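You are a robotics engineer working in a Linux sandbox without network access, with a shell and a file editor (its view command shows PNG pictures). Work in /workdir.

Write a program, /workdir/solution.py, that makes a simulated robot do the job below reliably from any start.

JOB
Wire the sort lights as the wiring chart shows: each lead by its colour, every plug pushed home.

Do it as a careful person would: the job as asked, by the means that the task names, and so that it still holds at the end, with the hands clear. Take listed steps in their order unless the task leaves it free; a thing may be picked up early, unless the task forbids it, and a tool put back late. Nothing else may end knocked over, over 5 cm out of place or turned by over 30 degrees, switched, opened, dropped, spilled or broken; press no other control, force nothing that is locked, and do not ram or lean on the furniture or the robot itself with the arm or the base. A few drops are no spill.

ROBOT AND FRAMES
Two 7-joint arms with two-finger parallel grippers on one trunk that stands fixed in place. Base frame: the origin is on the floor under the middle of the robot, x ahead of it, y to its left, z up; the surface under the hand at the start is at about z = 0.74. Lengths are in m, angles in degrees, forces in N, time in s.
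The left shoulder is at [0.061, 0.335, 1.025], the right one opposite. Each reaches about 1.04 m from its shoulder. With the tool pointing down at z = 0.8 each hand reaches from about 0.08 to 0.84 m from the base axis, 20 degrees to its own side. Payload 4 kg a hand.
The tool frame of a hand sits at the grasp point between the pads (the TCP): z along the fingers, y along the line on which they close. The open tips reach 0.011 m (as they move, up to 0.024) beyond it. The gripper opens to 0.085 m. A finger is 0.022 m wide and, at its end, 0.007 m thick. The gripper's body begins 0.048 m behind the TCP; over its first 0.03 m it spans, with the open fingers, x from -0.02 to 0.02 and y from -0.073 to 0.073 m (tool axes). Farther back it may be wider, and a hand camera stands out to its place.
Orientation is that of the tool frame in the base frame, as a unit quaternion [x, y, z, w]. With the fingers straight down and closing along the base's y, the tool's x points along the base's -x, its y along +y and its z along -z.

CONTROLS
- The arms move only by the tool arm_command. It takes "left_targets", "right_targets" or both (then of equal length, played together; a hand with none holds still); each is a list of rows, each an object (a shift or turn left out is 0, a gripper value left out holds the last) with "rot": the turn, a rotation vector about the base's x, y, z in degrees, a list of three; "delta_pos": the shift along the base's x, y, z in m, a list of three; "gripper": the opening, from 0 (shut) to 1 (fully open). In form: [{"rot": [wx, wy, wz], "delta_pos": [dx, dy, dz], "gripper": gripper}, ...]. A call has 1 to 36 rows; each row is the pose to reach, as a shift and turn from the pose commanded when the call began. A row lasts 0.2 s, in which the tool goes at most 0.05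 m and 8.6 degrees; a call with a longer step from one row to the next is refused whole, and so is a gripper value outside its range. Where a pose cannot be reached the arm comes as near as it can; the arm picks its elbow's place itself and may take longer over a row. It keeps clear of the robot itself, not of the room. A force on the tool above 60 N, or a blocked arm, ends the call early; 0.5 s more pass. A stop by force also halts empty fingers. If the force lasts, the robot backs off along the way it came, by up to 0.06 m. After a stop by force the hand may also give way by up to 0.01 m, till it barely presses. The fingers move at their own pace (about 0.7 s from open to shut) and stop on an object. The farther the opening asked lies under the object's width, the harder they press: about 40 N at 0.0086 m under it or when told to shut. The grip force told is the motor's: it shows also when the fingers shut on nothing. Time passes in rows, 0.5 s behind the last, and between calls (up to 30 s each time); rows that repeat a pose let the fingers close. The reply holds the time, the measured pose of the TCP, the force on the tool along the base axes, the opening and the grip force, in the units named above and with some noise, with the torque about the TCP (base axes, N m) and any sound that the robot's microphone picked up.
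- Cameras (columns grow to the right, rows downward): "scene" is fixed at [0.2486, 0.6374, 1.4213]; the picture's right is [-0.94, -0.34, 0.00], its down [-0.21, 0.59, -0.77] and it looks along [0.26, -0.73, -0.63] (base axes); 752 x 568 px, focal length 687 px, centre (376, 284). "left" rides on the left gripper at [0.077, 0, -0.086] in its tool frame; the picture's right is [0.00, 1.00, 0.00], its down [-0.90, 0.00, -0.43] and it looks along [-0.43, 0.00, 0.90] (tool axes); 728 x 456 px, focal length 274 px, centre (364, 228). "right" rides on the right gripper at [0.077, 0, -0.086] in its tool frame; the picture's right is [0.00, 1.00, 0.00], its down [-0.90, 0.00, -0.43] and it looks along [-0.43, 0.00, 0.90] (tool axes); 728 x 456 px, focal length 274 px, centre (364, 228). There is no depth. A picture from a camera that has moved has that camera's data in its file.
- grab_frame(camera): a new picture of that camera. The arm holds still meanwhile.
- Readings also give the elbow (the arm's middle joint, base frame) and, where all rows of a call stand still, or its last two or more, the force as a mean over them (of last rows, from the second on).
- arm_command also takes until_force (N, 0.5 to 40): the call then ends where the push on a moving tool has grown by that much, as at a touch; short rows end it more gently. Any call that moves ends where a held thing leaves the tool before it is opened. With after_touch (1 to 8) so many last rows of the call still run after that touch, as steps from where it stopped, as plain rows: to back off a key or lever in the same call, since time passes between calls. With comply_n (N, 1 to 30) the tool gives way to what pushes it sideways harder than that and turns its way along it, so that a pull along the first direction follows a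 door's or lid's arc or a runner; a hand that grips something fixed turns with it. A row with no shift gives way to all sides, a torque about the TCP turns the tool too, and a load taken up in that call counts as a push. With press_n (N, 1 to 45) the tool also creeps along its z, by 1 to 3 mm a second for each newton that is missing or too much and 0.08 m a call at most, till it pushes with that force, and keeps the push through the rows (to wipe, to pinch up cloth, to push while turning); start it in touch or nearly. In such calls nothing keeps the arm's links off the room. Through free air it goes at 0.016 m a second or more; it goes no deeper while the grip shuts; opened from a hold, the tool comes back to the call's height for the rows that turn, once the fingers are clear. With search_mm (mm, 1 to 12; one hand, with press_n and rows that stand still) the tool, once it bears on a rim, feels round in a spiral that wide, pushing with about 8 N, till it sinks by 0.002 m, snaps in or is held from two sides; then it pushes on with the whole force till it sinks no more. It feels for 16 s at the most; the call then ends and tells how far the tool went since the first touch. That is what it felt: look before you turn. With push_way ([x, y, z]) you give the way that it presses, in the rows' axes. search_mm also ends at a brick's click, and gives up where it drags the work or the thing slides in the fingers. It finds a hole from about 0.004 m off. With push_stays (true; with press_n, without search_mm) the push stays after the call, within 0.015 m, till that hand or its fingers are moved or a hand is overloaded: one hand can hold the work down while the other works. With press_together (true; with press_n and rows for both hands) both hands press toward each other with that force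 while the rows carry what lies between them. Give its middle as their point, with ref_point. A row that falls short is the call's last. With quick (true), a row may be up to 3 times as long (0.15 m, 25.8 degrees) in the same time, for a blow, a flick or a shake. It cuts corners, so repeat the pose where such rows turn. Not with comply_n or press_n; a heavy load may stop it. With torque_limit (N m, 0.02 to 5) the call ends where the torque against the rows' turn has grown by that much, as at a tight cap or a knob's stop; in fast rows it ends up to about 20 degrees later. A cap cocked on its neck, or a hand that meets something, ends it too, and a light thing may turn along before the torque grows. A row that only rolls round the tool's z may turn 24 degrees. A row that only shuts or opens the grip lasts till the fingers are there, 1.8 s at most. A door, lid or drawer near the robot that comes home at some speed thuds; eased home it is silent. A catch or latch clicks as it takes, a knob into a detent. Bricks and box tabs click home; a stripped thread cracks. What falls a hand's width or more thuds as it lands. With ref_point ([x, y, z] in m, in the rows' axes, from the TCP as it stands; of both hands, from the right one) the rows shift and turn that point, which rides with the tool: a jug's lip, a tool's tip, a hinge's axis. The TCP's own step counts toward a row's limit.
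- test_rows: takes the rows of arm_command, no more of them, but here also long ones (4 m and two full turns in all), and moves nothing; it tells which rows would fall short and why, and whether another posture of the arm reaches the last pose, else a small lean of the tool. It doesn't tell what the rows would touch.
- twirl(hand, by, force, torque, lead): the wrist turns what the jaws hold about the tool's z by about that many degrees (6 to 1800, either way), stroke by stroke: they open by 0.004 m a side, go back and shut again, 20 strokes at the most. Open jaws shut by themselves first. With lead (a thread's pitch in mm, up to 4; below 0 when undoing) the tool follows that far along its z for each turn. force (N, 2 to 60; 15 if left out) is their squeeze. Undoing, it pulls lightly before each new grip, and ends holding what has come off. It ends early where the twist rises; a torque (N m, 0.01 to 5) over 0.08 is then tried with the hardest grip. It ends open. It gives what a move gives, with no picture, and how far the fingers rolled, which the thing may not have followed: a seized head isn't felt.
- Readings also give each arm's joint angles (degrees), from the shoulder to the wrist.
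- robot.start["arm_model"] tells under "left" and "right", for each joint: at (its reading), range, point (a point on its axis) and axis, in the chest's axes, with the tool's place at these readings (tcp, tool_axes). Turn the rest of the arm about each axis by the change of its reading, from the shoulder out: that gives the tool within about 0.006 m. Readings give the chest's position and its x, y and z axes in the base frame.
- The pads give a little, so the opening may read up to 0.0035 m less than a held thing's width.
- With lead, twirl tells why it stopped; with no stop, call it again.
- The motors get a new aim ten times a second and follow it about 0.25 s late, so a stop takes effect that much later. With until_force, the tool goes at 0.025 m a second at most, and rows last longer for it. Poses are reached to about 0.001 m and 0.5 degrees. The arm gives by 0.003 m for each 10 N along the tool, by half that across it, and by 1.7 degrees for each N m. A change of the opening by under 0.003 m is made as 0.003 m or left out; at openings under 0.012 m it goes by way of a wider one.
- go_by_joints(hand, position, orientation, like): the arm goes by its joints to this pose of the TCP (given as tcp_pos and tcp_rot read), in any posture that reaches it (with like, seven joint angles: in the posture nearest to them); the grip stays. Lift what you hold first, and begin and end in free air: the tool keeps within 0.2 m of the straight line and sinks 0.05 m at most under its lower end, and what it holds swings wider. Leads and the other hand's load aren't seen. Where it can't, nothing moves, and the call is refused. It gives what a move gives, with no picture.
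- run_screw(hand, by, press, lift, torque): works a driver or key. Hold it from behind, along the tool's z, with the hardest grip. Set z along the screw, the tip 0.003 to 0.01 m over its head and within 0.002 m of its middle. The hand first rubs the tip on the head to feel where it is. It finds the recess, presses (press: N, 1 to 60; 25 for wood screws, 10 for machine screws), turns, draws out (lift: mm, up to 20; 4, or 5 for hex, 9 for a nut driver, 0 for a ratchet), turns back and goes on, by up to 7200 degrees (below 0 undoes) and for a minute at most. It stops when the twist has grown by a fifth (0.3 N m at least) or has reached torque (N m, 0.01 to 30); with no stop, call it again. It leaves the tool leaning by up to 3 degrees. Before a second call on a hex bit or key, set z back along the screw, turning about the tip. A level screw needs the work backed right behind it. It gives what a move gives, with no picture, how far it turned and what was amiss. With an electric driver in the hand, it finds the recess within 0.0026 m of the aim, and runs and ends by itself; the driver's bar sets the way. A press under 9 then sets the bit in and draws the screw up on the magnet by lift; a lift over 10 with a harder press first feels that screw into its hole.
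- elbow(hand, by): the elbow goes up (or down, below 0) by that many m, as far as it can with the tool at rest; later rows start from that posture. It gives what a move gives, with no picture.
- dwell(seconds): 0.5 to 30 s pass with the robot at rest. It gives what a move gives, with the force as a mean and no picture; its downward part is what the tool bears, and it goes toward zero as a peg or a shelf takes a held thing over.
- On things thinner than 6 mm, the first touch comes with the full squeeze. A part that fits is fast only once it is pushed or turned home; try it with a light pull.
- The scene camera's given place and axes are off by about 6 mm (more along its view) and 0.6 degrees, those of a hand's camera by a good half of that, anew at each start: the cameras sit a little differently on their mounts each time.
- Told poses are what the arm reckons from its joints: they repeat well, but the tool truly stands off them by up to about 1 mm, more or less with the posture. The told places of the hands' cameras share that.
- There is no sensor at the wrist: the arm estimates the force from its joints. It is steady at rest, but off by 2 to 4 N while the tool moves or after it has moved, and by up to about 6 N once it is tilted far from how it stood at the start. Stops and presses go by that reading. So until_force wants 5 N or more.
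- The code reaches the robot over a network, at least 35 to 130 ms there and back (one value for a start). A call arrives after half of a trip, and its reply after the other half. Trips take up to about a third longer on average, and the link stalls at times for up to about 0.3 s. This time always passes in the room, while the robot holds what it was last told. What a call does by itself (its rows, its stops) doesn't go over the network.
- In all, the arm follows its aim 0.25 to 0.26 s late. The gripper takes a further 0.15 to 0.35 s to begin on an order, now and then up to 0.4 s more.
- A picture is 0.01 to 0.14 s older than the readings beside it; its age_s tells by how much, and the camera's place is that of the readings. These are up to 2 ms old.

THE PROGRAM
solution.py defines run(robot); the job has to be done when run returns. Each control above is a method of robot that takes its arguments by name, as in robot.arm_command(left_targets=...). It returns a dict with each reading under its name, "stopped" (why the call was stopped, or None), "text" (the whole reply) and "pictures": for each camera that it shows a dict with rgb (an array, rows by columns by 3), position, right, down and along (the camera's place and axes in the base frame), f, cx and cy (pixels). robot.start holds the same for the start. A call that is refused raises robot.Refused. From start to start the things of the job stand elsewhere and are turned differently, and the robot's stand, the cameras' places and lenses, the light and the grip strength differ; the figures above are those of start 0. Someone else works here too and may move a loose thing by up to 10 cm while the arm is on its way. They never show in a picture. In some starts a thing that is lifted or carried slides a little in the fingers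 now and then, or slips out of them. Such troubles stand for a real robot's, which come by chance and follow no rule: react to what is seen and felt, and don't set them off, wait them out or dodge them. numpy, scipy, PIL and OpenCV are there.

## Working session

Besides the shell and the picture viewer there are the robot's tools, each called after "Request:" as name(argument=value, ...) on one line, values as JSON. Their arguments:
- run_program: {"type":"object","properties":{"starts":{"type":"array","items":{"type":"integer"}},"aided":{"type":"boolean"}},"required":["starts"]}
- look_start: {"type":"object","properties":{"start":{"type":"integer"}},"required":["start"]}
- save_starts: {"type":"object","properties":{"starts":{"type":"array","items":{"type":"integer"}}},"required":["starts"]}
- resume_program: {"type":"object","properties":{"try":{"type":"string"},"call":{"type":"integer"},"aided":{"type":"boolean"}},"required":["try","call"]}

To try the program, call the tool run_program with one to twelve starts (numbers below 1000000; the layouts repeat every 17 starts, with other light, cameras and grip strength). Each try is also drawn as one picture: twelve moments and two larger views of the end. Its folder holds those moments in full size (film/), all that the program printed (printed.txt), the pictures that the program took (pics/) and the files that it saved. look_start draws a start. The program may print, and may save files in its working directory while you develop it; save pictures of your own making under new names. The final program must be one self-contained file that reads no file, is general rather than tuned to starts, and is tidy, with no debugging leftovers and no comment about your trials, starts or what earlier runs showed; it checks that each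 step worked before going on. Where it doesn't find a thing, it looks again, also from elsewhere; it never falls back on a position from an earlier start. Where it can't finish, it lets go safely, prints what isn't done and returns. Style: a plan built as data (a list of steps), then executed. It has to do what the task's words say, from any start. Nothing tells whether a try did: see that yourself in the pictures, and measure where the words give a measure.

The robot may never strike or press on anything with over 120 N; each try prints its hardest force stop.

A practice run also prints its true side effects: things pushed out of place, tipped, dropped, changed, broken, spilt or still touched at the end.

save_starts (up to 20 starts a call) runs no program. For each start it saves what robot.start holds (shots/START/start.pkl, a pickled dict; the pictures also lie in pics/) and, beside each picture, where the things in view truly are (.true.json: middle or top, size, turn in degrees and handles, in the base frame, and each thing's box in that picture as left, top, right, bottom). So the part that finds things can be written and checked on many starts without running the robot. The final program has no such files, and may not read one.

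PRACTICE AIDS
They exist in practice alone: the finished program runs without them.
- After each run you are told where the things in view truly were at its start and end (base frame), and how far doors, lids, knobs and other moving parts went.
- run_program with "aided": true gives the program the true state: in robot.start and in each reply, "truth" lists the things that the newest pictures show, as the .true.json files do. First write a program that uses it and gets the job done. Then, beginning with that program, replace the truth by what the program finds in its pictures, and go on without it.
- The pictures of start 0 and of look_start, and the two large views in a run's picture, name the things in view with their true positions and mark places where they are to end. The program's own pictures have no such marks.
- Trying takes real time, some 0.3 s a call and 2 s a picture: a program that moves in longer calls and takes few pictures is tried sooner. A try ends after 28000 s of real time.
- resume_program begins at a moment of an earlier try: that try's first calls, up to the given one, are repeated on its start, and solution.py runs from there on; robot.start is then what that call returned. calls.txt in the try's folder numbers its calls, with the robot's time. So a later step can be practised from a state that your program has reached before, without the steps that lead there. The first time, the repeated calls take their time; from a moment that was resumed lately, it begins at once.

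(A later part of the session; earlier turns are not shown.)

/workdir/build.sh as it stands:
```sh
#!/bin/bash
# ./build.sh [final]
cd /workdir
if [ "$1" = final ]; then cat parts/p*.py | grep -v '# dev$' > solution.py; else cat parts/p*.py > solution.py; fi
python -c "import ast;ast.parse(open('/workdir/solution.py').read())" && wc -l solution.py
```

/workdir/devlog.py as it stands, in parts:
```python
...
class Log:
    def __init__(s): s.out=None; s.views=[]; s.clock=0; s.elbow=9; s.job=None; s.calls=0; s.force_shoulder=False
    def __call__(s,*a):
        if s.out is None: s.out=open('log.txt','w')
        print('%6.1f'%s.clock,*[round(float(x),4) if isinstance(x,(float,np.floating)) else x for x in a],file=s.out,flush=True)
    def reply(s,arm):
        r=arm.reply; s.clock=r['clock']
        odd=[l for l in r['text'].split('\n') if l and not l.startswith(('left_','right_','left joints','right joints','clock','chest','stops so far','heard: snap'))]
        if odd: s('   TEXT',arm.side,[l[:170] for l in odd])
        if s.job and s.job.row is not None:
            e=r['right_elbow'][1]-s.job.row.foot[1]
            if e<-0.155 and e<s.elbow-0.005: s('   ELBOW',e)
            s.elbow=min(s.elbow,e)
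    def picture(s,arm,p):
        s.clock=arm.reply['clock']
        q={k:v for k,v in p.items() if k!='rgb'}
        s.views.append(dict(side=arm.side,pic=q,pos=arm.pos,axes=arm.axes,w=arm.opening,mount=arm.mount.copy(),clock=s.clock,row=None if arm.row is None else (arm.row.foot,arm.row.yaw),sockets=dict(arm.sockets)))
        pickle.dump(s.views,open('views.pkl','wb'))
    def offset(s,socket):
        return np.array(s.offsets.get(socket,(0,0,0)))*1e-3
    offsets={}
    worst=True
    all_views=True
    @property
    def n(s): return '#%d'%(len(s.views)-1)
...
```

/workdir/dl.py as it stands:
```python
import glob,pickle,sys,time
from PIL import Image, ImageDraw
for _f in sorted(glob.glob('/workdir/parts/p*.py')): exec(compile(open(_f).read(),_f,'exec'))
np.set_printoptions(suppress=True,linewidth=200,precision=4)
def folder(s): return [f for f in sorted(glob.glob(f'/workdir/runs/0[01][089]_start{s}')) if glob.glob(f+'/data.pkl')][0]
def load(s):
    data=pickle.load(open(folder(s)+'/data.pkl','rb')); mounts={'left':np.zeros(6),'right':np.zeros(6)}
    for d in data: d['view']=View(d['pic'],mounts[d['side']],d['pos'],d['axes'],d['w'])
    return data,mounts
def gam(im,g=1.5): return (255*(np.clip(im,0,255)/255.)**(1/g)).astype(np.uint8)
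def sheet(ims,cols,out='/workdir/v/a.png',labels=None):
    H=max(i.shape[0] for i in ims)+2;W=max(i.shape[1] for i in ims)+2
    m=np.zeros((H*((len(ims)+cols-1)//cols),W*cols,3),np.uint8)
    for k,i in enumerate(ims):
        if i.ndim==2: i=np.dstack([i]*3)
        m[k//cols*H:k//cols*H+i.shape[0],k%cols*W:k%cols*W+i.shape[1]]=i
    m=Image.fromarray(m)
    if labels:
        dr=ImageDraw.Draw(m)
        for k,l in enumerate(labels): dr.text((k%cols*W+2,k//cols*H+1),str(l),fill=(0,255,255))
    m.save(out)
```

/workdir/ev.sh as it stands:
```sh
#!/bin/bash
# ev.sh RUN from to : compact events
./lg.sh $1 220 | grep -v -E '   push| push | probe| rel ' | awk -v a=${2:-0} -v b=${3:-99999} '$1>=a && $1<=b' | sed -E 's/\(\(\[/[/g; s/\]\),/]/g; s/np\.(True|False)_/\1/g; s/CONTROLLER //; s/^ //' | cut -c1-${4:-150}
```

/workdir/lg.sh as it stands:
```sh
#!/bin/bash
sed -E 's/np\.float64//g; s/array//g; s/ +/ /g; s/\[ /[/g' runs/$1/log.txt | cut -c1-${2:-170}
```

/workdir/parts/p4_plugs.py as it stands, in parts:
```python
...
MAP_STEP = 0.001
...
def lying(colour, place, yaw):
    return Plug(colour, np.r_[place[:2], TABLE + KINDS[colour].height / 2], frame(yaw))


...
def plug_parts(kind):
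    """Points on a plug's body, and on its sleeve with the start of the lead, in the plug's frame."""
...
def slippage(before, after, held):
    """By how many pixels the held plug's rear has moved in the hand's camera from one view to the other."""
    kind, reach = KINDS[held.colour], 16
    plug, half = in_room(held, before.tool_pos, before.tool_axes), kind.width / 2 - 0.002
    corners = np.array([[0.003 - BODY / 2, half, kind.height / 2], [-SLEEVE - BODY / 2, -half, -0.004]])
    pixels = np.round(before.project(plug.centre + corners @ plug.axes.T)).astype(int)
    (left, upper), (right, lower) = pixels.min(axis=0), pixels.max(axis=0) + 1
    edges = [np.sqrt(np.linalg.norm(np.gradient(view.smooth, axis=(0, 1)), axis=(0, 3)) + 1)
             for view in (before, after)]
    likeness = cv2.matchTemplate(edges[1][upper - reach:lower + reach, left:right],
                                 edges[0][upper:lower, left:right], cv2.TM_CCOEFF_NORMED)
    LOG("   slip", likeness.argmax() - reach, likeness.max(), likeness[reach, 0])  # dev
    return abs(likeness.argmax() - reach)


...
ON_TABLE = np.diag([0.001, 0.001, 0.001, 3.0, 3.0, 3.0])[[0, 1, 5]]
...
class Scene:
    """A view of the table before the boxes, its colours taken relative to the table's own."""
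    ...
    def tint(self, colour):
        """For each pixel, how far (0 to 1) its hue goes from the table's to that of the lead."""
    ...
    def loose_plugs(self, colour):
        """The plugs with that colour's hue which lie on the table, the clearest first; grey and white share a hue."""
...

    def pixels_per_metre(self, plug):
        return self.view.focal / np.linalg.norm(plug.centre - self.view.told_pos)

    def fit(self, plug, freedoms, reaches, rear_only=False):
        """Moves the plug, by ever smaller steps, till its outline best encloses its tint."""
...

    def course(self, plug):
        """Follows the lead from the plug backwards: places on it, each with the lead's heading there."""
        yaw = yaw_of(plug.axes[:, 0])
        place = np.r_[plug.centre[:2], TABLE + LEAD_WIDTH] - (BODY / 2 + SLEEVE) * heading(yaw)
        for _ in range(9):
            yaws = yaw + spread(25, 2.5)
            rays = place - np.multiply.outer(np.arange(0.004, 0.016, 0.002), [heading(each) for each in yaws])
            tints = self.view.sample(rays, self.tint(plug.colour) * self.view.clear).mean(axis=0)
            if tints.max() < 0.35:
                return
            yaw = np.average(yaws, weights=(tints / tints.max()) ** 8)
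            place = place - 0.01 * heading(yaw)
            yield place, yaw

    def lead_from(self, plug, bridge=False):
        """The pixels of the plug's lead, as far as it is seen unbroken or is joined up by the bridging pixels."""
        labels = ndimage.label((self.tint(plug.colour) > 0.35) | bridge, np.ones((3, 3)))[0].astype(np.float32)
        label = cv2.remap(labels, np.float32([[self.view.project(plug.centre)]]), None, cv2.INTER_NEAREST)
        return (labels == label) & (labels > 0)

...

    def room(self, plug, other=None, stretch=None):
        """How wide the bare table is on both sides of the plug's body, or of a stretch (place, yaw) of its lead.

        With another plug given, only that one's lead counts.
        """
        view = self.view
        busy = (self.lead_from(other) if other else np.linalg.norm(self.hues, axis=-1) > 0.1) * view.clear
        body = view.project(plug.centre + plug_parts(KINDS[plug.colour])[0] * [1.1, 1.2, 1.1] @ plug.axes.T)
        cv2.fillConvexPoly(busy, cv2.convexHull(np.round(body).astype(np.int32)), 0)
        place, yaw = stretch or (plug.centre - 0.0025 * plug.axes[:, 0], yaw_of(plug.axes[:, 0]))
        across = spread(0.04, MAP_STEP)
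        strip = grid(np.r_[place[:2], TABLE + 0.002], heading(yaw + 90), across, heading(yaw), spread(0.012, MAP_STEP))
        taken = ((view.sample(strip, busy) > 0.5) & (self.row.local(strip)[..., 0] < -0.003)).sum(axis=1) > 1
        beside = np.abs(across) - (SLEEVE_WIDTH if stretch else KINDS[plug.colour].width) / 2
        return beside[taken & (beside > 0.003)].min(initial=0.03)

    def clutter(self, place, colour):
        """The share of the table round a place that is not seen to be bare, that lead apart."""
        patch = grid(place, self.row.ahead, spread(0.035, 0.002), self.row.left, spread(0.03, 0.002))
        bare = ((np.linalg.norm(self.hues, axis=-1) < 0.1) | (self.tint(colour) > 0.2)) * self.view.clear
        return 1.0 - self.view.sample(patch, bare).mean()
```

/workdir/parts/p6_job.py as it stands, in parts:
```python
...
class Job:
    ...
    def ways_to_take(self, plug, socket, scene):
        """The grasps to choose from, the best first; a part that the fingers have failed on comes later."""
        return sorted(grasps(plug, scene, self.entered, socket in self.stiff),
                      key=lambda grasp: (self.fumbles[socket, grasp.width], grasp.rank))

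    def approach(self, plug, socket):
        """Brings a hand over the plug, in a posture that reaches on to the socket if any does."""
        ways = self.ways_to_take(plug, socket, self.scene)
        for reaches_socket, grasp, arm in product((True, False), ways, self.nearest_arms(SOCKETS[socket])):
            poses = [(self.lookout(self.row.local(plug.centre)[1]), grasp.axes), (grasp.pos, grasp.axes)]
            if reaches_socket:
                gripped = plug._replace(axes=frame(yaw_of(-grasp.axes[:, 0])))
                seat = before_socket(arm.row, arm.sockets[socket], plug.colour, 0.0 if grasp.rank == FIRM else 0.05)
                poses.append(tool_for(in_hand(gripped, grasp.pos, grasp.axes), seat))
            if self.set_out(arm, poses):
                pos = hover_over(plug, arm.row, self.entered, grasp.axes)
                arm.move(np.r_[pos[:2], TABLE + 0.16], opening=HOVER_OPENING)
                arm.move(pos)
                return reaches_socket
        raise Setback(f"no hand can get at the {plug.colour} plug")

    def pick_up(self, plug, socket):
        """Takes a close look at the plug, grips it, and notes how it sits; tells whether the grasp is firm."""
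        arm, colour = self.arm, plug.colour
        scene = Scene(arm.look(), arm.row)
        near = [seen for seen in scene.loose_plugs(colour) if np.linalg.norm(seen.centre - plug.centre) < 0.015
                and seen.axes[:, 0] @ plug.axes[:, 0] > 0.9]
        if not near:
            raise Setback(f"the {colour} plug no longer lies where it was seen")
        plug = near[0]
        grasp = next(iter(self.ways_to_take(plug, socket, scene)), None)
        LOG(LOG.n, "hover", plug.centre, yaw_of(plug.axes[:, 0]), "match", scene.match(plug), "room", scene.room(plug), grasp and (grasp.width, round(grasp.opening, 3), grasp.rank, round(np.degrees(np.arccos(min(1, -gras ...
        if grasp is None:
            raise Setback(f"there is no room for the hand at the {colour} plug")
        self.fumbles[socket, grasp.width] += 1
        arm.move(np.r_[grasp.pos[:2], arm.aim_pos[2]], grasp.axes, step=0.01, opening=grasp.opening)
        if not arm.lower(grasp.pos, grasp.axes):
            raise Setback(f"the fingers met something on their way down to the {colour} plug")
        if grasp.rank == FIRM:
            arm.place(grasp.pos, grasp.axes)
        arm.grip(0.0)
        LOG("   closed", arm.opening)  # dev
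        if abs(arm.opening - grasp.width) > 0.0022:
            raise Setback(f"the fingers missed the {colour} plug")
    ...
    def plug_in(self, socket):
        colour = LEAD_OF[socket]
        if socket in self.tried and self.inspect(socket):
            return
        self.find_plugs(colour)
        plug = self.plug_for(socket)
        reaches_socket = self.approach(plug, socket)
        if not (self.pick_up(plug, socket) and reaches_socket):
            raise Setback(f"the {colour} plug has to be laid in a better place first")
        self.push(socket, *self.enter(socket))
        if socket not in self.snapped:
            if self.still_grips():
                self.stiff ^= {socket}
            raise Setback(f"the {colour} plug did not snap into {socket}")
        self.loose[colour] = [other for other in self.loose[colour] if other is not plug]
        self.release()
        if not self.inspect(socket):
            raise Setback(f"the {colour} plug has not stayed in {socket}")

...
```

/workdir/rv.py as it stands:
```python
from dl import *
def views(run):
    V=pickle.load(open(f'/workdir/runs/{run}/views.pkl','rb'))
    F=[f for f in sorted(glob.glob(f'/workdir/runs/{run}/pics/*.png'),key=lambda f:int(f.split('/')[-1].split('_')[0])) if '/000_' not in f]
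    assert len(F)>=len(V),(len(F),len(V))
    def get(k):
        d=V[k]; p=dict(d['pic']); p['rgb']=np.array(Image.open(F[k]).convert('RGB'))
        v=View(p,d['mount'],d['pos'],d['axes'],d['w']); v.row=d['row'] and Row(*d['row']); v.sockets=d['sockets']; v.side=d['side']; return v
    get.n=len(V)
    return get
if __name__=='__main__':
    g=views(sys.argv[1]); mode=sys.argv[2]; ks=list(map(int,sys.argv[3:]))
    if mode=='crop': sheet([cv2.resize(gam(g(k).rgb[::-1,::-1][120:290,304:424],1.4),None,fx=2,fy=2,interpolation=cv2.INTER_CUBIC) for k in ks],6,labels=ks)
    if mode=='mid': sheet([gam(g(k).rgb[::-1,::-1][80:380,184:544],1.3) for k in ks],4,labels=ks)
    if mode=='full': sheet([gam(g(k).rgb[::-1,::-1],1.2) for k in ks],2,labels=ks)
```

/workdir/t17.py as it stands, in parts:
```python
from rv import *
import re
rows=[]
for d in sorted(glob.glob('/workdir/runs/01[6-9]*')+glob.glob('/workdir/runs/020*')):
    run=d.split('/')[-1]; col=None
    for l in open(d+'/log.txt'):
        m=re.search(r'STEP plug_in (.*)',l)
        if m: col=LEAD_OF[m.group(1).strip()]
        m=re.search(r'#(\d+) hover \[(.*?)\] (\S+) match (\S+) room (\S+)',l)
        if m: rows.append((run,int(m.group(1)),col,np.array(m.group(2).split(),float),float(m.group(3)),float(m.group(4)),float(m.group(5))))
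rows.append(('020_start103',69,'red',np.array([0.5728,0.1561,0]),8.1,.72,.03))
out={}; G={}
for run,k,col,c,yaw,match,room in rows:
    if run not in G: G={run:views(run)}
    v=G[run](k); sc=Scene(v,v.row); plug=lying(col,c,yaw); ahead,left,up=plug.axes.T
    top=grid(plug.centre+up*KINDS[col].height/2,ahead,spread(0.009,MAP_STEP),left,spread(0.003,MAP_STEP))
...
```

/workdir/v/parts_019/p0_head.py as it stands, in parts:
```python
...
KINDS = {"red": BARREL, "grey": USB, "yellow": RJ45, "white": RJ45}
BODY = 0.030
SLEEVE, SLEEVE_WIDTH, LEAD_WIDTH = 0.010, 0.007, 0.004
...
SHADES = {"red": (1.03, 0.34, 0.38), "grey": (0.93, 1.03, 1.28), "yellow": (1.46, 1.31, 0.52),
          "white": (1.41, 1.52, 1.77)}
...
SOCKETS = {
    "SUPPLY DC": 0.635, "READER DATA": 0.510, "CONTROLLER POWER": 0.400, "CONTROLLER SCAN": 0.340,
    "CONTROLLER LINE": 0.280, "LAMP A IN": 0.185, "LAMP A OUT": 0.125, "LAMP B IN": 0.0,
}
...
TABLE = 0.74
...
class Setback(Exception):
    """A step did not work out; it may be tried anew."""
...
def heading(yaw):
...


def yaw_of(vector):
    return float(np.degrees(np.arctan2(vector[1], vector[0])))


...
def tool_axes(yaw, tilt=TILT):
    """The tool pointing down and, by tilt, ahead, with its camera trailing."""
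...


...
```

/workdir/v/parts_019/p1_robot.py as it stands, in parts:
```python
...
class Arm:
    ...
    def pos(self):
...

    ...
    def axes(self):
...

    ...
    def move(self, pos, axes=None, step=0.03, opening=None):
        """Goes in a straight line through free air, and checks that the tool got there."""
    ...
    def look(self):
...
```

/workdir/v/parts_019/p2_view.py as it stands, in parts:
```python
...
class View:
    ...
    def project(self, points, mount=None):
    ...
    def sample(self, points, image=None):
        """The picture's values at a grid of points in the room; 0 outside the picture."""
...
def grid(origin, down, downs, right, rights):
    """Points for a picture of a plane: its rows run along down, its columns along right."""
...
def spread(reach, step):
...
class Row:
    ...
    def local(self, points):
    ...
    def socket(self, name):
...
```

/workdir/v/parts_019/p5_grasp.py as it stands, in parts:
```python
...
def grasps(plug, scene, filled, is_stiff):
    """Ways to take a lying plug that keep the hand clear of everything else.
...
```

```bash
cd /workdir && python - <<'EOF'
def sub(f,a,b,n=1):
    s=open('parts/'+f).read(); assert s.count(a)==1,(f,a,s.count(a)); open('parts/'+f,'w').write(s.replace(a,b))
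def between(f,a,b,new):
    s=open('parts/'+f).read(); i=s.index(a); j=s.index(b,i); open('parts/'+f,'w').write(s[:i]+new+s[j:])
between('p4_plugs.py','    def room(self','    def clutter','''    def room(self, plug, other=None, stretch=None):
        """How wide the bare table is on both sides of the plug's body, or of a stretch (place, yaw) of its lead.

        It is below 0 where another lead lies on top. With another plug given, only that one's lead counts.
        """
        view = self.view
        busy = (self.lead_from(other) if other else np.linalg.norm(self.hues, axis=-1) > 0.1) * view.clear
        foreign = busy * (np.max([self.tint(colour) for colour in SHADES], axis=0) - self.tint(plug.colour) > 0.6)
        body = view.project(plug.centre + plug_parts(KINDS[plug.colour])[0] * [1.1, 1.2, 1.1] @ plug.axes.T)
        cv2.fillConvexPoly(busy, cv2.convexHull(np.round(body).astype(np.int32)), 0)
        place, yaw = stretch or (plug.centre - 0.0025 * plug.axes[:, 0], yaw_of(plug.axes[:, 0]))
        across = spread(0.04, MAP_STEP)
        beside = np.abs(across) - (SLEEVE_WIDTH if stretch else KINDS[plug.colour].width) / 2
        strip = grid(np.r_[place[:2], TABLE + 0.002], heading(yaw + 90), across, heading(yaw), spread(0.012, MAP_STEP))
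        taken = (view.sample(strip, foreign) > 0.5) | ((view.sample(strip, busy) > 0.5) & (beside > 0.003)[:, None])
        return beside[(taken & (self.row.local(strip)[..., 0] < -0.003)).sum(axis=1) > 1].min(initial=0.03)

''')
sub('p4_plugs.py','for _ in range(9):\n            yaws','for _ in range(16):\n            yaws')
sub('p4_plugs.py','''    return abs(likeness.argmax() - reach)
''','''    return abs(likeness.argmax() - reach) if likeness.max() > likeness[reach - 1:reach + 2].max() + 0.1 else 0
''')
sub('p4_plugs.py','''    def pixels_per_metre(self''','''    def find_again(self, plug):
        """The plug as this view shows it, if it still lies about where it was seen before; else None."""
        sights = [self.fit(plug, ON_TABLE, (6, 3, 1.5, 0.6)), *self.loose_plugs(plug.colour)]
        near = [seen for seen in sights if np.linalg.norm(seen.centre - plug.centre) < 0.015
                and seen.axes[:, 0] @ plug.axes[:, 0] > 0.9 and self.match(seen) > 0.55]
        return max(near, key=self.match, default=None)

    def pixels_per_metre(self''')
between('p6_job.py','        near = [seen for','        grasp = next(','''        plug = scene.find_again(plug)
        if plug is None:
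            raise Setback(f"the {colour} plug no longer lies where it was seen")
''')
s=open('t17.py').read(); s=s[:s.index('out={}')]+'''
G={}; n=0
for run,k,col,c,yaw,match,room in rows:
    if run not in G: G={run:views(run)}
    v=G[run](k); sc=Scene(v,v.row); plug=lying(col,c,yaw); new=sc.room(plug); n+=1
    if abs(new-room)>0.0015: print(run,k,col,room,round(new,4),[(g.width,g.rank) for g in grasps(plug,sc,set(),False)][6:10])
print(n)
g=views('020_start106'); v=g(74); sc=Scene(v,v.row); p=sc.loose_plugs('grey')[0]
print([(x.pos.round(3),round(yaw_of(-x.axes[:,0])),x.width) for x in grasps(p,sc,set(SOCKETS)-{'CONTROLLER SCAN'},False)])
g=views('020_start103'); v=g(69); sc=Scene(v,v.row); p=sc.find_again(lying('red',np.array([0.572,0.156]),9))
print([(x.pos.round(3),round(yaw_of(-x.axes[:,0])),x.width,x.rank) for x in grasps(p,sc,set(SOCKETS)-{'CONTROLLER POWER'},False)][:9])
'''
open('t18.py','w').write(s)
EOF
./build.sh; python t18.py | sed -E 's/array//g'
```

```text
1333 solution.py
017_start62 43 grey 0.0035 -0.0085 [(0.017, 2), (0.004, 1), (0.004, 1), (0.004, 1)]
019_start96 44 grey 0.0035 0.0015 [(0.017, 2), (0.007, 1), (0.004, 1), (0.004, 1)]
020_start106 36 grey 0.0035 -0.0085 [(0.017, 2), (0.007, 1), (0.004, 1), (0.004, 1)]
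020_start114 76 grey 0.0035 0.0005 [(0.017, 2), (0.007, 1), (0.004, 1), (0.004, 1)]
020_start103 69 red 0.03 -0.0065 [(0.013, 2), (0.004, 1), (0.004, 1), (0.004, 1)]
252
[]
[(([0.568, 0.155, 0.77 ]), 8, 0.013, 2), (([0.564, 0.155, 0.771]), 8, 0.013, 2), (([0.568, 0.156, 0.77 ]), -4, 0.013, 2), (([0.564, 0.156, 0.771]), -4, 0.013, 2), (([0.564, 0.158, 0.771]), -17, 0.013, 2), (([0.561, 0.159, 0.771]), -17, 0.013, 2), (([0.562, 0.161, 0.771]), -32, 0.013, 2), (([0.508, 0.151, 0.764]), -2, 0.004, 1), (([0.498, 0.152, 0.764]), -6, 0.004, 1)]
```

```bash
cd /workdir && cat > t19.py <<'EOF'
from rv import *
g=views('020_start106'); v=g(74); sc=Scene(v,v.row); p=sc.loose_plugs('grey')[0]
im=gam(v.rgb,1.3).copy()
for place,yaw in sc.course(p):
    print(place.round(3),round(yaw),sc.room(p,stretch=(place,yaw))); q=v.project(place).round().astype(int); im[q[1],q[0]]=(255,0,255)
q=v.project(p.centre).round().astype(int)
sheet([cv2.resize(x[q[1]-110:q[1]+40,q[0]-50:q[0]+150][::-1,::-1],None,fx=3,fy=3,interpolation=cv2.INTER_NEAREST) for x in (im,np.dstack([sc.tint('grey')*255]*3).astype(np.uint8))],2)
EOF
python t19.py
```

```text
[ 0.578 -0.041  0.744] -10 0.0025
[ 0.568 -0.041  0.744] -2 0.0025
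[ 0.558 -0.039  0.744] -7 0.0025
[ 0.548 -0.037  0.744] -16 -0.0025
```

View /workdir/v/a.png

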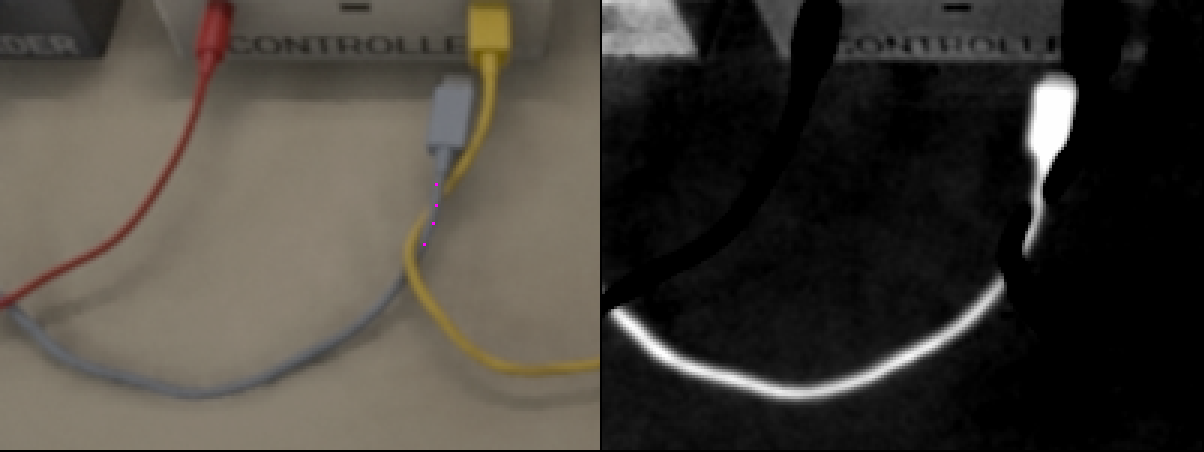

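```bash
cd /workdir && python - <<'EOF'
def between(f,a,b,new):
    s=open('parts/'+f).read(); i=s.index(a); j=s.index(b,i); open('parts/'+f,'w').write(s[:i]+new+s[j:])
between('p4_plugs.py','    def course(self','    def lead_from','''    def course(self, plug):
        """Follows the lead from the plug backwards, also under others: places on it, each with its heading there."""
        yaw, tint = yaw_of(plug.axes[:, 0]), self.tint(plug.colour) * self.view.clear
        place = np.r_[plug.centre[:2], TABLE + LEAD_WIDTH] - (BODY / 2 + SLEEVE) * heading(yaw)
        for _ in range(16):
            yaws = yaw + spread(25, 2.5)
            rays = place - np.multiply.outer(np.arange(2, 14) * 0.002, [heading(each) for each in yaws])
            near, far = (half.mean(axis=0) for half in np.split(self.view.sample(rays, tint), 2))
            tints = near if near.max() > 0.35 else far
            if tints.max() < 0.35:
                return
            yaw = np.average(yaws, weights=(tints / tints.max()) ** 8)
            place = place - 0.01 * heading(yaw)
            yield place, yaw

''')
EOF
./build.sh; python t19.py | tail -12; sed -i 's/all_views=True/all_views=False/' devlog.py
```

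```text
1334 solution.py
[ 0.54  -0.031  0.744] -32 -0.0035
[ 0.531 -0.026  0.744] -32 -0.0035
[ 0.523 -0.021  0.744] -33 0.0035
[ 0.515 -0.014  0.744] -41 0.03
[ 0.509 -0.006  0.744] -50 0.03
[0.503 0.002 0.744] -57 0.03
[0.498 0.011 0.744] -61 0.03
[0.493 0.019 0.744] -60 0.03
[0.489 0.029 0.744] -67 0.03
[0.487 0.038 0.744] -74 0.03
[0.486 0.048 0.744] -84 0.03
[0.487 0.058 0.744] -96 0.03
```

Request:
run_program(starts=[103,106,109,113], aided=true)

```text
start 103: the program ran to its end; ended at 797 s after 547 calls; force stops 0; side effects: none; picture: runs/021_start103/film.png
truly, at the start (base frame, m): red lead middle [0.439, 0.164, 0.744]; red plug middle [0.485, 0.282, 0.746], turned -56.0 degrees; red plug middle [0.566, 0.159, 0.747], turned -59.0 degrees; grey lead middle [0.501, 0.059, 0.743]; grey plug middle [0.612, 0.092, 0.745], turned -104.0 degrees; grey plug middle [0.586, -0.016, 0.745], turned -100.0 degrees; yellow lead middle [0.483, -0.072, 0.743]; yellow plug middle [0.592, -0.087, 0.747], turned -122.0 degrees; yellow plug middle [0.544, -0.163, 0.747], turned -122.0 degrees; white lead middle [0.349, -0.267, 0.735]; white plug middle [0.456, -0.234, 0.747], turned -99.0 degrees; white plug middle [0.44, -0.333, 0.747], turned -99.0 degrees
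truly, at the end (base frame, m): red lead middle [0.545, 0.172, 0.763]; red plug middle [0.635, 0.29, 0.78], turned -90.0 degrees; red plug middle [0.635, 0.055, 0.78], turned -90.0 degrees; grey lead middle [0.542, 0.08, 0.76]; grey plug middle [0.635, 0.165, 0.78], turned -90.0 degrees; grey plug middle [0.634, -0.005, 0.78], turned -90.0 degrees; yellow lead middle [0.539, -0.112, 0.761]; yellow plug middle [0.636, -0.065, 0.78], turned -90.0 degrees; yellow plug middle [0.636, -0.16, 0.78], turned -90.0 degrees; white lead middle [0.539, -0.282, 0.76]; white plug middle [0.636, -0.22, 0.78], turned -90.0 degrees; white plug middle [0.636, -0.345, 0.78], turned -91.0 degrees
plug_in CONTROLLER POWER: the red plug has to be laid in a better place first.
All eight plugs are home.

start 106: the program ran to its end; ended at 1584 s after 845 calls; force stops 0; side effects: none; picture: runs/021_start106/film.png
truly, at the start (base frame, m): red lead middle [0.437, 0.268, 0.743]; red plug middle [0.554, 0.317, 0.746], turned -103.0 degrees; red plug middle [0.52, 0.171, 0.746], turned -103.0 degrees; grey lead middle [0.482, -0.032, 0.743]; grey plug middle [0.535, 0.073, 0.745], turned -55.0 degrees; grey plug middle [0.593, -0.021, 0.746], turned -52.0 degrees; yellow lead middle [0.51, -0.078, 0.745]; yellow plug middle [0.622, -0.101, 0.747], turned -119.0 degrees; yellow plug middle [0.566, -0.166, 0.747], turned -123.0 degrees; white lead middle [0.435, -0.264, 0.743]; white plug middle [0.549, -0.269, 0.747], turned -119.0 degrees; white plug middle [0.5, -0.357, 0.747], turned -119.0 degrees
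truly, at the end (base frame, m): red lead middle [0.545, 0.173, 0.764]; red plug middle [0.635, 0.29, 0.78], turned -89.0 degrees; red plug middle [0.634, 0.055, 0.779], turned -91.0 degrees; grey lead middle [0.528, 0.068, 0.756]; grey plug middle [0.634, 0.165, 0.78], turned -90.0 degrees; grey plug middle [0.592, -0.048, 0.77], turned -98.0 degrees; yellow lead middle [0.543, -0.093, 0.766]; yellow plug middle [0.636, -0.065, 0.78], turned -90.0 degrees; yellow plug middle [0.636, -0.16, 0.78], turned -90.0 degrees; white lead middle [0.539, -0.282, 0.761]; white plug middle [0.636, -0.22, 0.78], turned -90.0 degrees; white plug middle [0.636, -0.345, 0.78], turned -90.0 degrees
plug_in READER DATA: the grey plug has to be laid in a better place first.
plug_in CONTROLLER SCAN: the grey plug no longer lies where it was seen.
plug_in CONTROLLER SCAN: the grey plug no longer lies where it was seen.
plug_in CONTROLLER SCAN: the grey plug no longer lies where it was seen.
plug_in CONTROLLER SCAN: the grey plug no longer lies where it was seen.
plug_in CONTROLLER SCAN: the grey plug no longer lies where it was seen.
plug_in CONTROLLER SCAN: the grey plug no longer lies where it was seen.
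plug_in CONTROLLER SCAN: the grey plug no longer lies where it was seen.
plug_in CONTROLLER SCAN: the grey plug no longer lies where it was seen.
plug_in CONTROLLER SCAN: the grey plug no longer lies where it was seen.
plug_in CONTROLLER SCAN: the grey plug no longer lies where it was seen.
plug_in CONTROLLER SCAN: the grey plug no longer lies where it was seen.
plug_in CONTROLLER SCAN: the grey plug no longer lies where it was seen.
plug_in CONTROLLER SCAN: the grey plug no longer lies where it was seen.
plug_in CONTROLLER SCAN: the grey plug no longer lies where it was seen.
plug_in CONTROLLER SCAN: the grey plug no longer lies where it was seen.
plug_in CONTROLLER SCAN: the grey plug no longer lies where it was seen.
plug_in CONTROLLER SCAN: the grey plug no longer lies where it was seen.
plug_in CONTROLLER SCAN: the grey plug no longer lies where it was seen.
Not done: the grey plug is not home in CONTROLLER SCAN.

start 109: the program ran to its end; ended at 734 s after 504 calls; force stops 0; side effects: none; picture: runs/021_start109/film.png
truly, at the start (base frame, m): red lead middle [0.412, 0.171, 0.743]; red plug middle [0.453, 0.292, 0.746], turned -55.0 degrees; red plug middle [0.539, 0.169, 0.746], turned -55.0 degrees; grey lead middle [0.476, -0.047, 0.743]; grey plug middle [0.545, 0.044, 0.745], turned -66.0 degrees; grey plug middle [0.59, -0.057, 0.745], turned -66.0 degrees; yellow lead middle [0.464, -0.116, 0.745]; yellow plug middle [0.574, -0.116, 0.747], turned -115.0 degrees; yellow plug middle [0.538, -0.198, 0.747], turned -114.0 degrees; white lead middle [0.423, -0.286, 0.743]; white plug middle [0.535, -0.269, 0.747], turned -107.0 degrees; white plug middle [0.505, -0.364, 0.747], turned -107.0 degrees
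truly, at the end (base frame, m): red lead middle [0.546, 0.172, 0.761]; red plug middle [0.635, 0.29, 0.78], turned -90.0 degrees; red plug middle [0.635, 0.055, 0.78], turned -90.0 degrees; grey lead middle [0.542, 0.08, 0.761]; grey plug middle [0.634, 0.165, 0.78], turned -90.0 degrees; grey plug middle [0.634, -0.005, 0.78], turned -90.0 degrees; yellow lead middle [0.541, -0.111, 0.758]; yellow plug middle [0.636, -0.065, 0.78], turned -90.0 degrees; yellow plug middle [0.636, -0.16, 0.78], turned -90.0 degrees; white lead middle [0.539, -0.283, 0.761]; white plug middle [0.636, -0.22, 0.78], turned -90.0 degrees; white plug middle [0.636, -0.345, 0.78], turned -90.0 degrees
All eight plugs are home.

start 113: the program ran to its end; ended at 854 s after 603 calls; force stops 0; side effects: none; picture: runs/021_start113/film.png
truly, at the start (base frame, m): red lead middle [0.455, 0.189, 0.743]; red plug middle [0.505, 0.306, 0.746], turned -59.0 degrees; red plug middle [0.582, 0.177, 0.746], turned -59.0 degrees; grey lead middle [0.49, -0.043, 0.743]; grey plug middle [0.581, 0.026, 0.745], turned -82.0 degrees; grey plug middle [0.597, -0.083, 0.745], turned -82.0 degrees; yellow lead middle [0.408, -0.126, 0.743]; yellow plug middle [0.496, -0.058, 0.747], turned -76.0 degrees; yellow plug middle [0.517, -0.145, 0.747], turned -76.0 degrees; white lead middle [0.45, -0.369, 0.743]; white plug middle [0.51, -0.273, 0.747], turned -58.0 degrees; white plug middle [0.563, -0.358, 0.747], turned -58.0 degrees
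truly, at the end (base frame, m): red lead middle [0.545, 0.172, 0.762]; red plug middle [0.635, 0.29, 0.78], turned -89.0 degrees; red plug middle [0.634, 0.055, 0.779], turned -89.0 degrees; grey lead middle [0.542, 0.08, 0.76]; grey plug middle [0.634, 0.165, 0.78], turned -90.0 degrees; grey plug middle [0.634, -0.005, 0.78], turned -90.0 degrees; yellow lead middle [0.54, -0.12, 0.761]; yellow plug middle [0.636, -0.065, 0.78], turned -90.0 degrees; yellow plug middle [0.636, -0.16, 0.78], turned -90.0 degrees; white lead middle [0.539, -0.282, 0.76]; white plug middle [0.636, -0.22, 0.78], turned -90.0 degrees; white plug middle [0.636, -0.345, 0.779], turned -90.0 degrees
plug_in CONTROLLER LINE: the yellow plug has to be laid in a better place first.
plug_in CONTROLLER LINE: the yellow plug has to be laid in a better place first.
plug_in CONTROLLER POWER: the red plug has to be laid in a better place first.
All eight plugs are home.
```

```bash
cd /workdir; ./ev.sh 021_start106 0 9999 150 | grep -E 'look for grey' | sed -n 4,6p; cat > t19.py <<'EOF'
from rv import *
import re
L=[l for l in open('runs/021_start106/log.txt') if 'look for grey' in l]; k=int(re.search(r'#(\d+)',L[4]).group(1))
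g=views('021_start106'); v=g(k); p=Scene(v,v.row).loose_plugs('grey')[0]
v=g(k+1); sc=Scene(v,v.row); print(k,p.centre,v.tool_pos,yaw_of(-v.tool_axes[:,0]))
for q in [sc.fit(p,ON_TABLE,(6,3,1.5,.6))]+sc.loose_plugs('grey'): print(q.centre,yaw_of(q.axes[:,0]),sc.match(q),sc.room(q),[(x.pos[:2].round(3).tolist(),round(yaw_of(-x.axes[:,0])),x.width,x.rank) for x in grasps(q,sc,set(SOCKETS)-{'CONTROLLER SCAN'},False)][:4])
sheet([gam(v.rgb[::-1,::-1][60:420,134:594],1.3)],1)
EOF
python t19.py
```

```text
613.6 #55 look for grey [[0.61 , -0.051] -10, 0.8, 0.001)]
647.8 #57 look for grey [[0.611, -0.047] -9, 0.81, 0.002)]
702.0 #59 look for grey [[0.611, -0.048] -9, 0.81, 0.002)]
57 [ 0.6108 -0.0471  0.7455] [ 0.6082 -0.0469  0.8175] -42.30534417010051
[ 0.6062 -0.056   0.7455] -24.000000000000007 0.3362159 0.0045000000000000005 []
```

View /workdir/v/a.png

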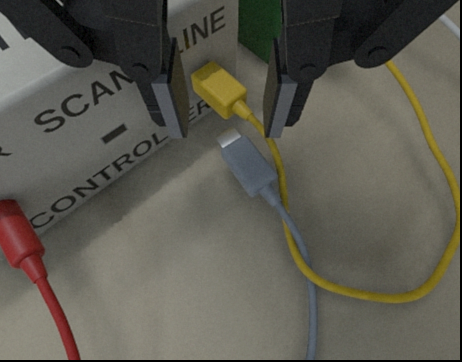

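```bash
cd /workdir && python - <<'EOF'
def sub(f,a,b,n=1):
    s=open('parts/'+f).read(); assert s.count(a)==1,(f,a,s.count(a)); open('parts/'+f,'w').write(s.replace(a,b))
def between(f,a,b,new):
    s=open('parts/'+f).read(); i=s.index(a); j=s.index(b,i); open('parts/'+f,'w').write(s[:i]+new+s[j:])
sub('p6_job.py','''        """Brings a hand over the plug, in a posture that reaches on to the socket if any does."""''','''        """Brings a hand over the plug; gives the grasp in mind, and whether the posture reaches on to the socket."""''')
sub('p6_job.py','                return reaches_socket\n','                return grasp, reaches_socket\n')
between('p6_job.py','    def pick_up(self','        arm.move(np.r_[grasp.pos[:2], arm.aim_pos[2]]','''    def pick_up(self, plug, socket, grasp):
        """Takes a close look at the plug, grips it, and notes how it sits; tells whether the grasp is firm.

        Only a grasp on the lead can do without what the close look shows.
        """
        arm, colour = self.arm, plug.colour
        scene = Scene(arm.look(), arm.row)
        seen = scene.find_again(plug)
        ways = [] if seen is None else self.ways_to_take(seen, socket, scene)
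        if ways:
            plug, grasp = seen, ways[0]
        LOG(LOG.n, "hover", plug.centre, yaw_of(plug.axes[:, 0]), "match", scene.match(plug), "room", scene.room(plug), len(ways), (grasp.width, round(grasp.opening, 3), grasp.rank, round(np.degrees(np.arccos(min(1, -grasp.axes[2, 2])))), round(yaw_of(-grasp.axes[:, 0]))), np.round(arm.joints))  # dev
        self.fumbles[socket, grasp.width] += 1
        if not ways and grasp.width != LEAD_WIDTH:
            raise Setback(f"the {colour} plug does not lie as it was seen from above")
''')
sub('p6_job.py','''        reaches_socket = self.approach(plug, socket)
        if not (self.pick_up(plug, socket) and reaches_socket):''','''        grasp, reaches_socket = self.approach(plug, socket)
        if not (self.pick_up(plug, socket, grasp) and reaches_socket):''')
EOF
./build.sh; grep -n -E 'STEP plug_in CONTROLLER SCAN' runs/021_start106/log.txt | head -2; awk '$2>600 && $2<612' runs/021_start106/calls.txt
```

```text
1337 solution.py
166: 603.6 STEP plug_in CONTROLLER SCAN
169: 638.0 STEP plug_in CONTROLLER SCAN
419 600.3 s arm_command
420 601.8 s arm_command
421 602.5 s arm_command
422 603.6 s dwell
423 603.6 s grab_frame
424 605.2 s arm_command
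425 606.3 s arm_command
426 608.9 s go_by_joints
427 611.4 s go_by_joints
```

Request:
run_program(starts=[106,111,105,115], aided=true)

```text
start 106: the program ran to its end; ended at 788 s after 579 calls; force stops 0; side effects: none; picture: runs/022_start106/film.png
truly, at the start (base frame, m): red lead middle [0.437, 0.268, 0.743]; red plug middle [0.554, 0.317, 0.746], turned -103.0 degrees; red plug middle [0.52, 0.171, 0.746], turned -103.0 degrees; grey lead middle [0.482, -0.032, 0.743]; grey plug middle [0.535, 0.073, 0.745], turned -55.0 degrees; grey plug middle [0.593, -0.021, 0.746], turned -52.0 degrees; yellow lead middle [0.51, -0.078, 0.745]; yellow plug middle [0.622, -0.101, 0.747], turned -119.0 degrees; yellow plug middle [0.566, -0.166, 0.747], turned -123.0 degrees; white lead middle [0.435, -0.264, 0.743]; white plug middle [0.549, -0.269, 0.747], turned -119.0 degrees; white plug middle [0.5, -0.357, 0.747], turned -119.0 degrees
truly, at the end (base frame, m): red lead middle [0.545, 0.173, 0.762]; red plug middle [0.635, 0.29, 0.78], turned -90.0 degrees; red plug middle [0.635, 0.055, 0.78], turned -91.0 degrees; grey lead middle [0.545, 0.074, 0.76]; grey plug middle [0.634, 0.165, 0.78], turned -90.0 degrees; grey plug middle [0.634, -0.005, 0.78], turned -90.0 degrees; yellow lead middle [0.539, -0.108, 0.761]; yellow plug middle [0.636, -0.065, 0.78], turned -90.0 degrees; yellow plug middle [0.636, -0.16, 0.78], turned -90.0 degrees; white lead middle [0.539, -0.282, 0.761]; white plug middle [0.636, -0.22, 0.78], turned -90.0 degrees; white plug middle [0.636, -0.345, 0.78], turned -90.0 degrees
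plug_in READER DATA: the grey plug has to be laid in a better place first.
plug_in CONTROLLER SCAN: the grey plug has to be laid in a better place first.
All eight plugs are home.

start 111: the program ran to its end; ended at 895 s after 621 calls; force stops 0; side effects: none; picture: runs/022_start111/film.png
truly, at the start (base frame, m): red lead middle [0.384, 0.241, 0.742]; red plug middle [0.472, 0.333, 0.746], turned -79.0 degrees; red plug middle [0.499, 0.187, 0.746], turned -79.0 degrees; grey lead middle [0.452, 0.096, 0.743]; grey plug middle [0.554, 0.149, 0.745], turned -92.0 degrees; grey plug middle [0.551, 0.039, 0.745], turned -92.0 degrees; yellow lead middle [0.508, -0.046, 0.743]; yellow plug middle [0.617, -0.061, 0.747], turned -122.0 degrees; yellow plug middle [0.569, -0.138, 0.747], turned -122.0 degrees; white lead middle [0.48, -0.411, 0.743]; white plug middle [0.536, -0.313, 0.747], turned -56.0 degrees; white plug middle [0.592, -0.396, 0.747], turned -56.0 degrees
truly, at the end (base frame, m): red lead middle [0.547, 0.173, 0.759]; red plug middle [0.635, 0.29, 0.78], turned -90.0 degrees; red plug middle [0.635, 0.055, 0.78], turned -90.0 degrees; grey lead middle [0.542, 0.079, 0.761]; grey plug middle [0.634, 0.165, 0.78], turned -90.0 degrees; grey plug middle [0.634, -0.005, 0.78], turned -90.0 degrees; yellow lead middle [0.539, -0.112, 0.761]; yellow plug middle [0.636, -0.065, 0.78], turned -90.0 degrees; yellow plug middle [0.636, -0.16, 0.78], turned -90.0 degrees; white lead middle [0.539, -0.283, 0.761]; white plug middle [0.636, -0.22, 0.781], turned -90.0 degrees; white plug middle [0.636, -0.345, 0.78], turned -90.0 degrees
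plug_in READER DATA: the grey plug did not snap into READER DATA.
plug_in CONTROLLER POWER: the fingers met something on their way down to the red plug.
plug_in CONTROLLER POWER: the fingers missed the red plug.
All eight plugs are home.

start 105: the program ran to its end; ended at 830 s after 537 calls; force stops 0; side effects: none; picture: runs/022_start105/film.png
truly, at the start (base frame, m): red lead middle [0.485, 0.374, 0.743]; red plug middle [0.601, 0.427, 0.746], turned -102.0 degrees; red plug middle [0.571, 0.28, 0.746], turned -101.0 degrees; grey lead middle [0.528, 0.112, 0.743]; grey plug middle [0.626, 0.172, 0.745], turned -88.0 degrees; grey plug middle [0.63, 0.062, 0.745], turned -88.0 degrees; yellow lead middle [0.569, -0.065, 0.743]; yellow plug middle [0.67, -0.021, 0.747], turned -91.0 degrees; yellow plug middle [0.669, -0.111, 0.747], turned -91.0 degrees; white lead middle [0.431, -0.16, 0.742]; white plug middle [0.542, -0.14, 0.747], turned -106.0 degrees; white plug middle [0.515, -0.236, 0.747], turned -106.0 degrees
truly, at the end (base frame, m): red lead middle [0.596, 0.271, 0.761]; red plug middle [0.685, 0.39, 0.78], turned -90.0 degrees; red plug middle [0.685, 0.155, 0.78], turned -91.0 degrees; grey lead middle [0.609, 0.186, 0.767]; grey plug middle [0.684, 0.095, 0.78], turned -90.0 degrees; grey plug middle [0.685, 0.265, 0.78], turned -90.0 degrees; yellow lead middle [0.589, -0.013, 0.761]; yellow plug middle [0.686, 0.035, 0.78], turned -90.0 degrees; yellow plug middle [0.686, -0.06, 0.78], turned -90.0 degrees; white lead middle [0.589, -0.183, 0.761]; white plug middle [0.686, -0.12, 0.78], turned -90.0 degrees; white plug middle [0.686, -0.245, 0.78], turned -90.0 degrees
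plug_in LAMP A IN: the yellow plug has to be laid in a better place first.
All eight plugs are home.

start 115: the program ran to its end; ended at 1201 s after 814 calls; force stops 0; side effects: none; picture: runs/022_start115/film.png
truly, at the start (base frame, m): red lead middle [0.545, 0.204, 0.743]; red plug middle [0.658, 0.262, 0.746], turned -98.0 degrees; red plug middle [0.636, 0.114, 0.746], turned -98.0 degrees; grey lead middle [0.534, -0.08, 0.743]; grey plug middle [0.587, -0.045, 0.745], turned -58.0 degrees; grey plug middle [0.644, -0.138, 0.745], turned -58.0 degrees; yellow lead middle [0.459, -0.199, 0.743]; yellow plug middle [0.514, -0.103, 0.747], turned -54.0 degrees; yellow plug middle [0.567, -0.176, 0.747], turned -54.0 degrees; white lead middle [0.486, -0.362, 0.743]; white plug middle [0.598, -0.344, 0.747], turned -107.0 degrees; white plug middle [0.569, -0.44, 0.747], turned -107.0 degrees
truly, at the end (base frame, m): red lead middle [0.596, 0.123, 0.76]; red plug middle [0.685, 0.24, 0.78], turned -90.0 degrees; red plug middle [0.685, 0.005, 0.78], turned -90.0 degrees; grey lead middle [0.617, 0.018, 0.76]; grey plug middle [0.684, -0.055, 0.779], turned -90.0 degrees; grey plug middle [0.684, 0.114, 0.78], turned -89.0 degrees; yellow lead middle [0.591, -0.153, 0.759]; yellow plug middle [0.686, -0.115, 0.78], turned -90.0 degrees; yellow plug middle [0.686, -0.21, 0.78], turned -90.0 degrees; white lead middle [0.589, -0.333, 0.761]; white plug middle [0.686, -0.27, 0.78], turned -90.0 degrees; white plug middle [0.686, -0.395, 0.78], turned -90.0 degrees
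plug_in READER DATA: the grey plug has to be laid in a better place first.
plug_in READER DATA: the grey plug has to be laid in a better place first.
plug_in CONTROLLER POWER: the red plug has to be laid in a better place first.
plug_in CONTROLLER POWER: the red plug has to be laid in a better place first.
plug_in CONTROLLER POWER: the red plug has to be laid in a better place first.
plug_in CONTROLLER POWER: the red plug has to be laid in a better place first.
plug_in CONTROLLER SCAN: the grey plug has to be laid in a better place first.
All eight plugs are home.
```

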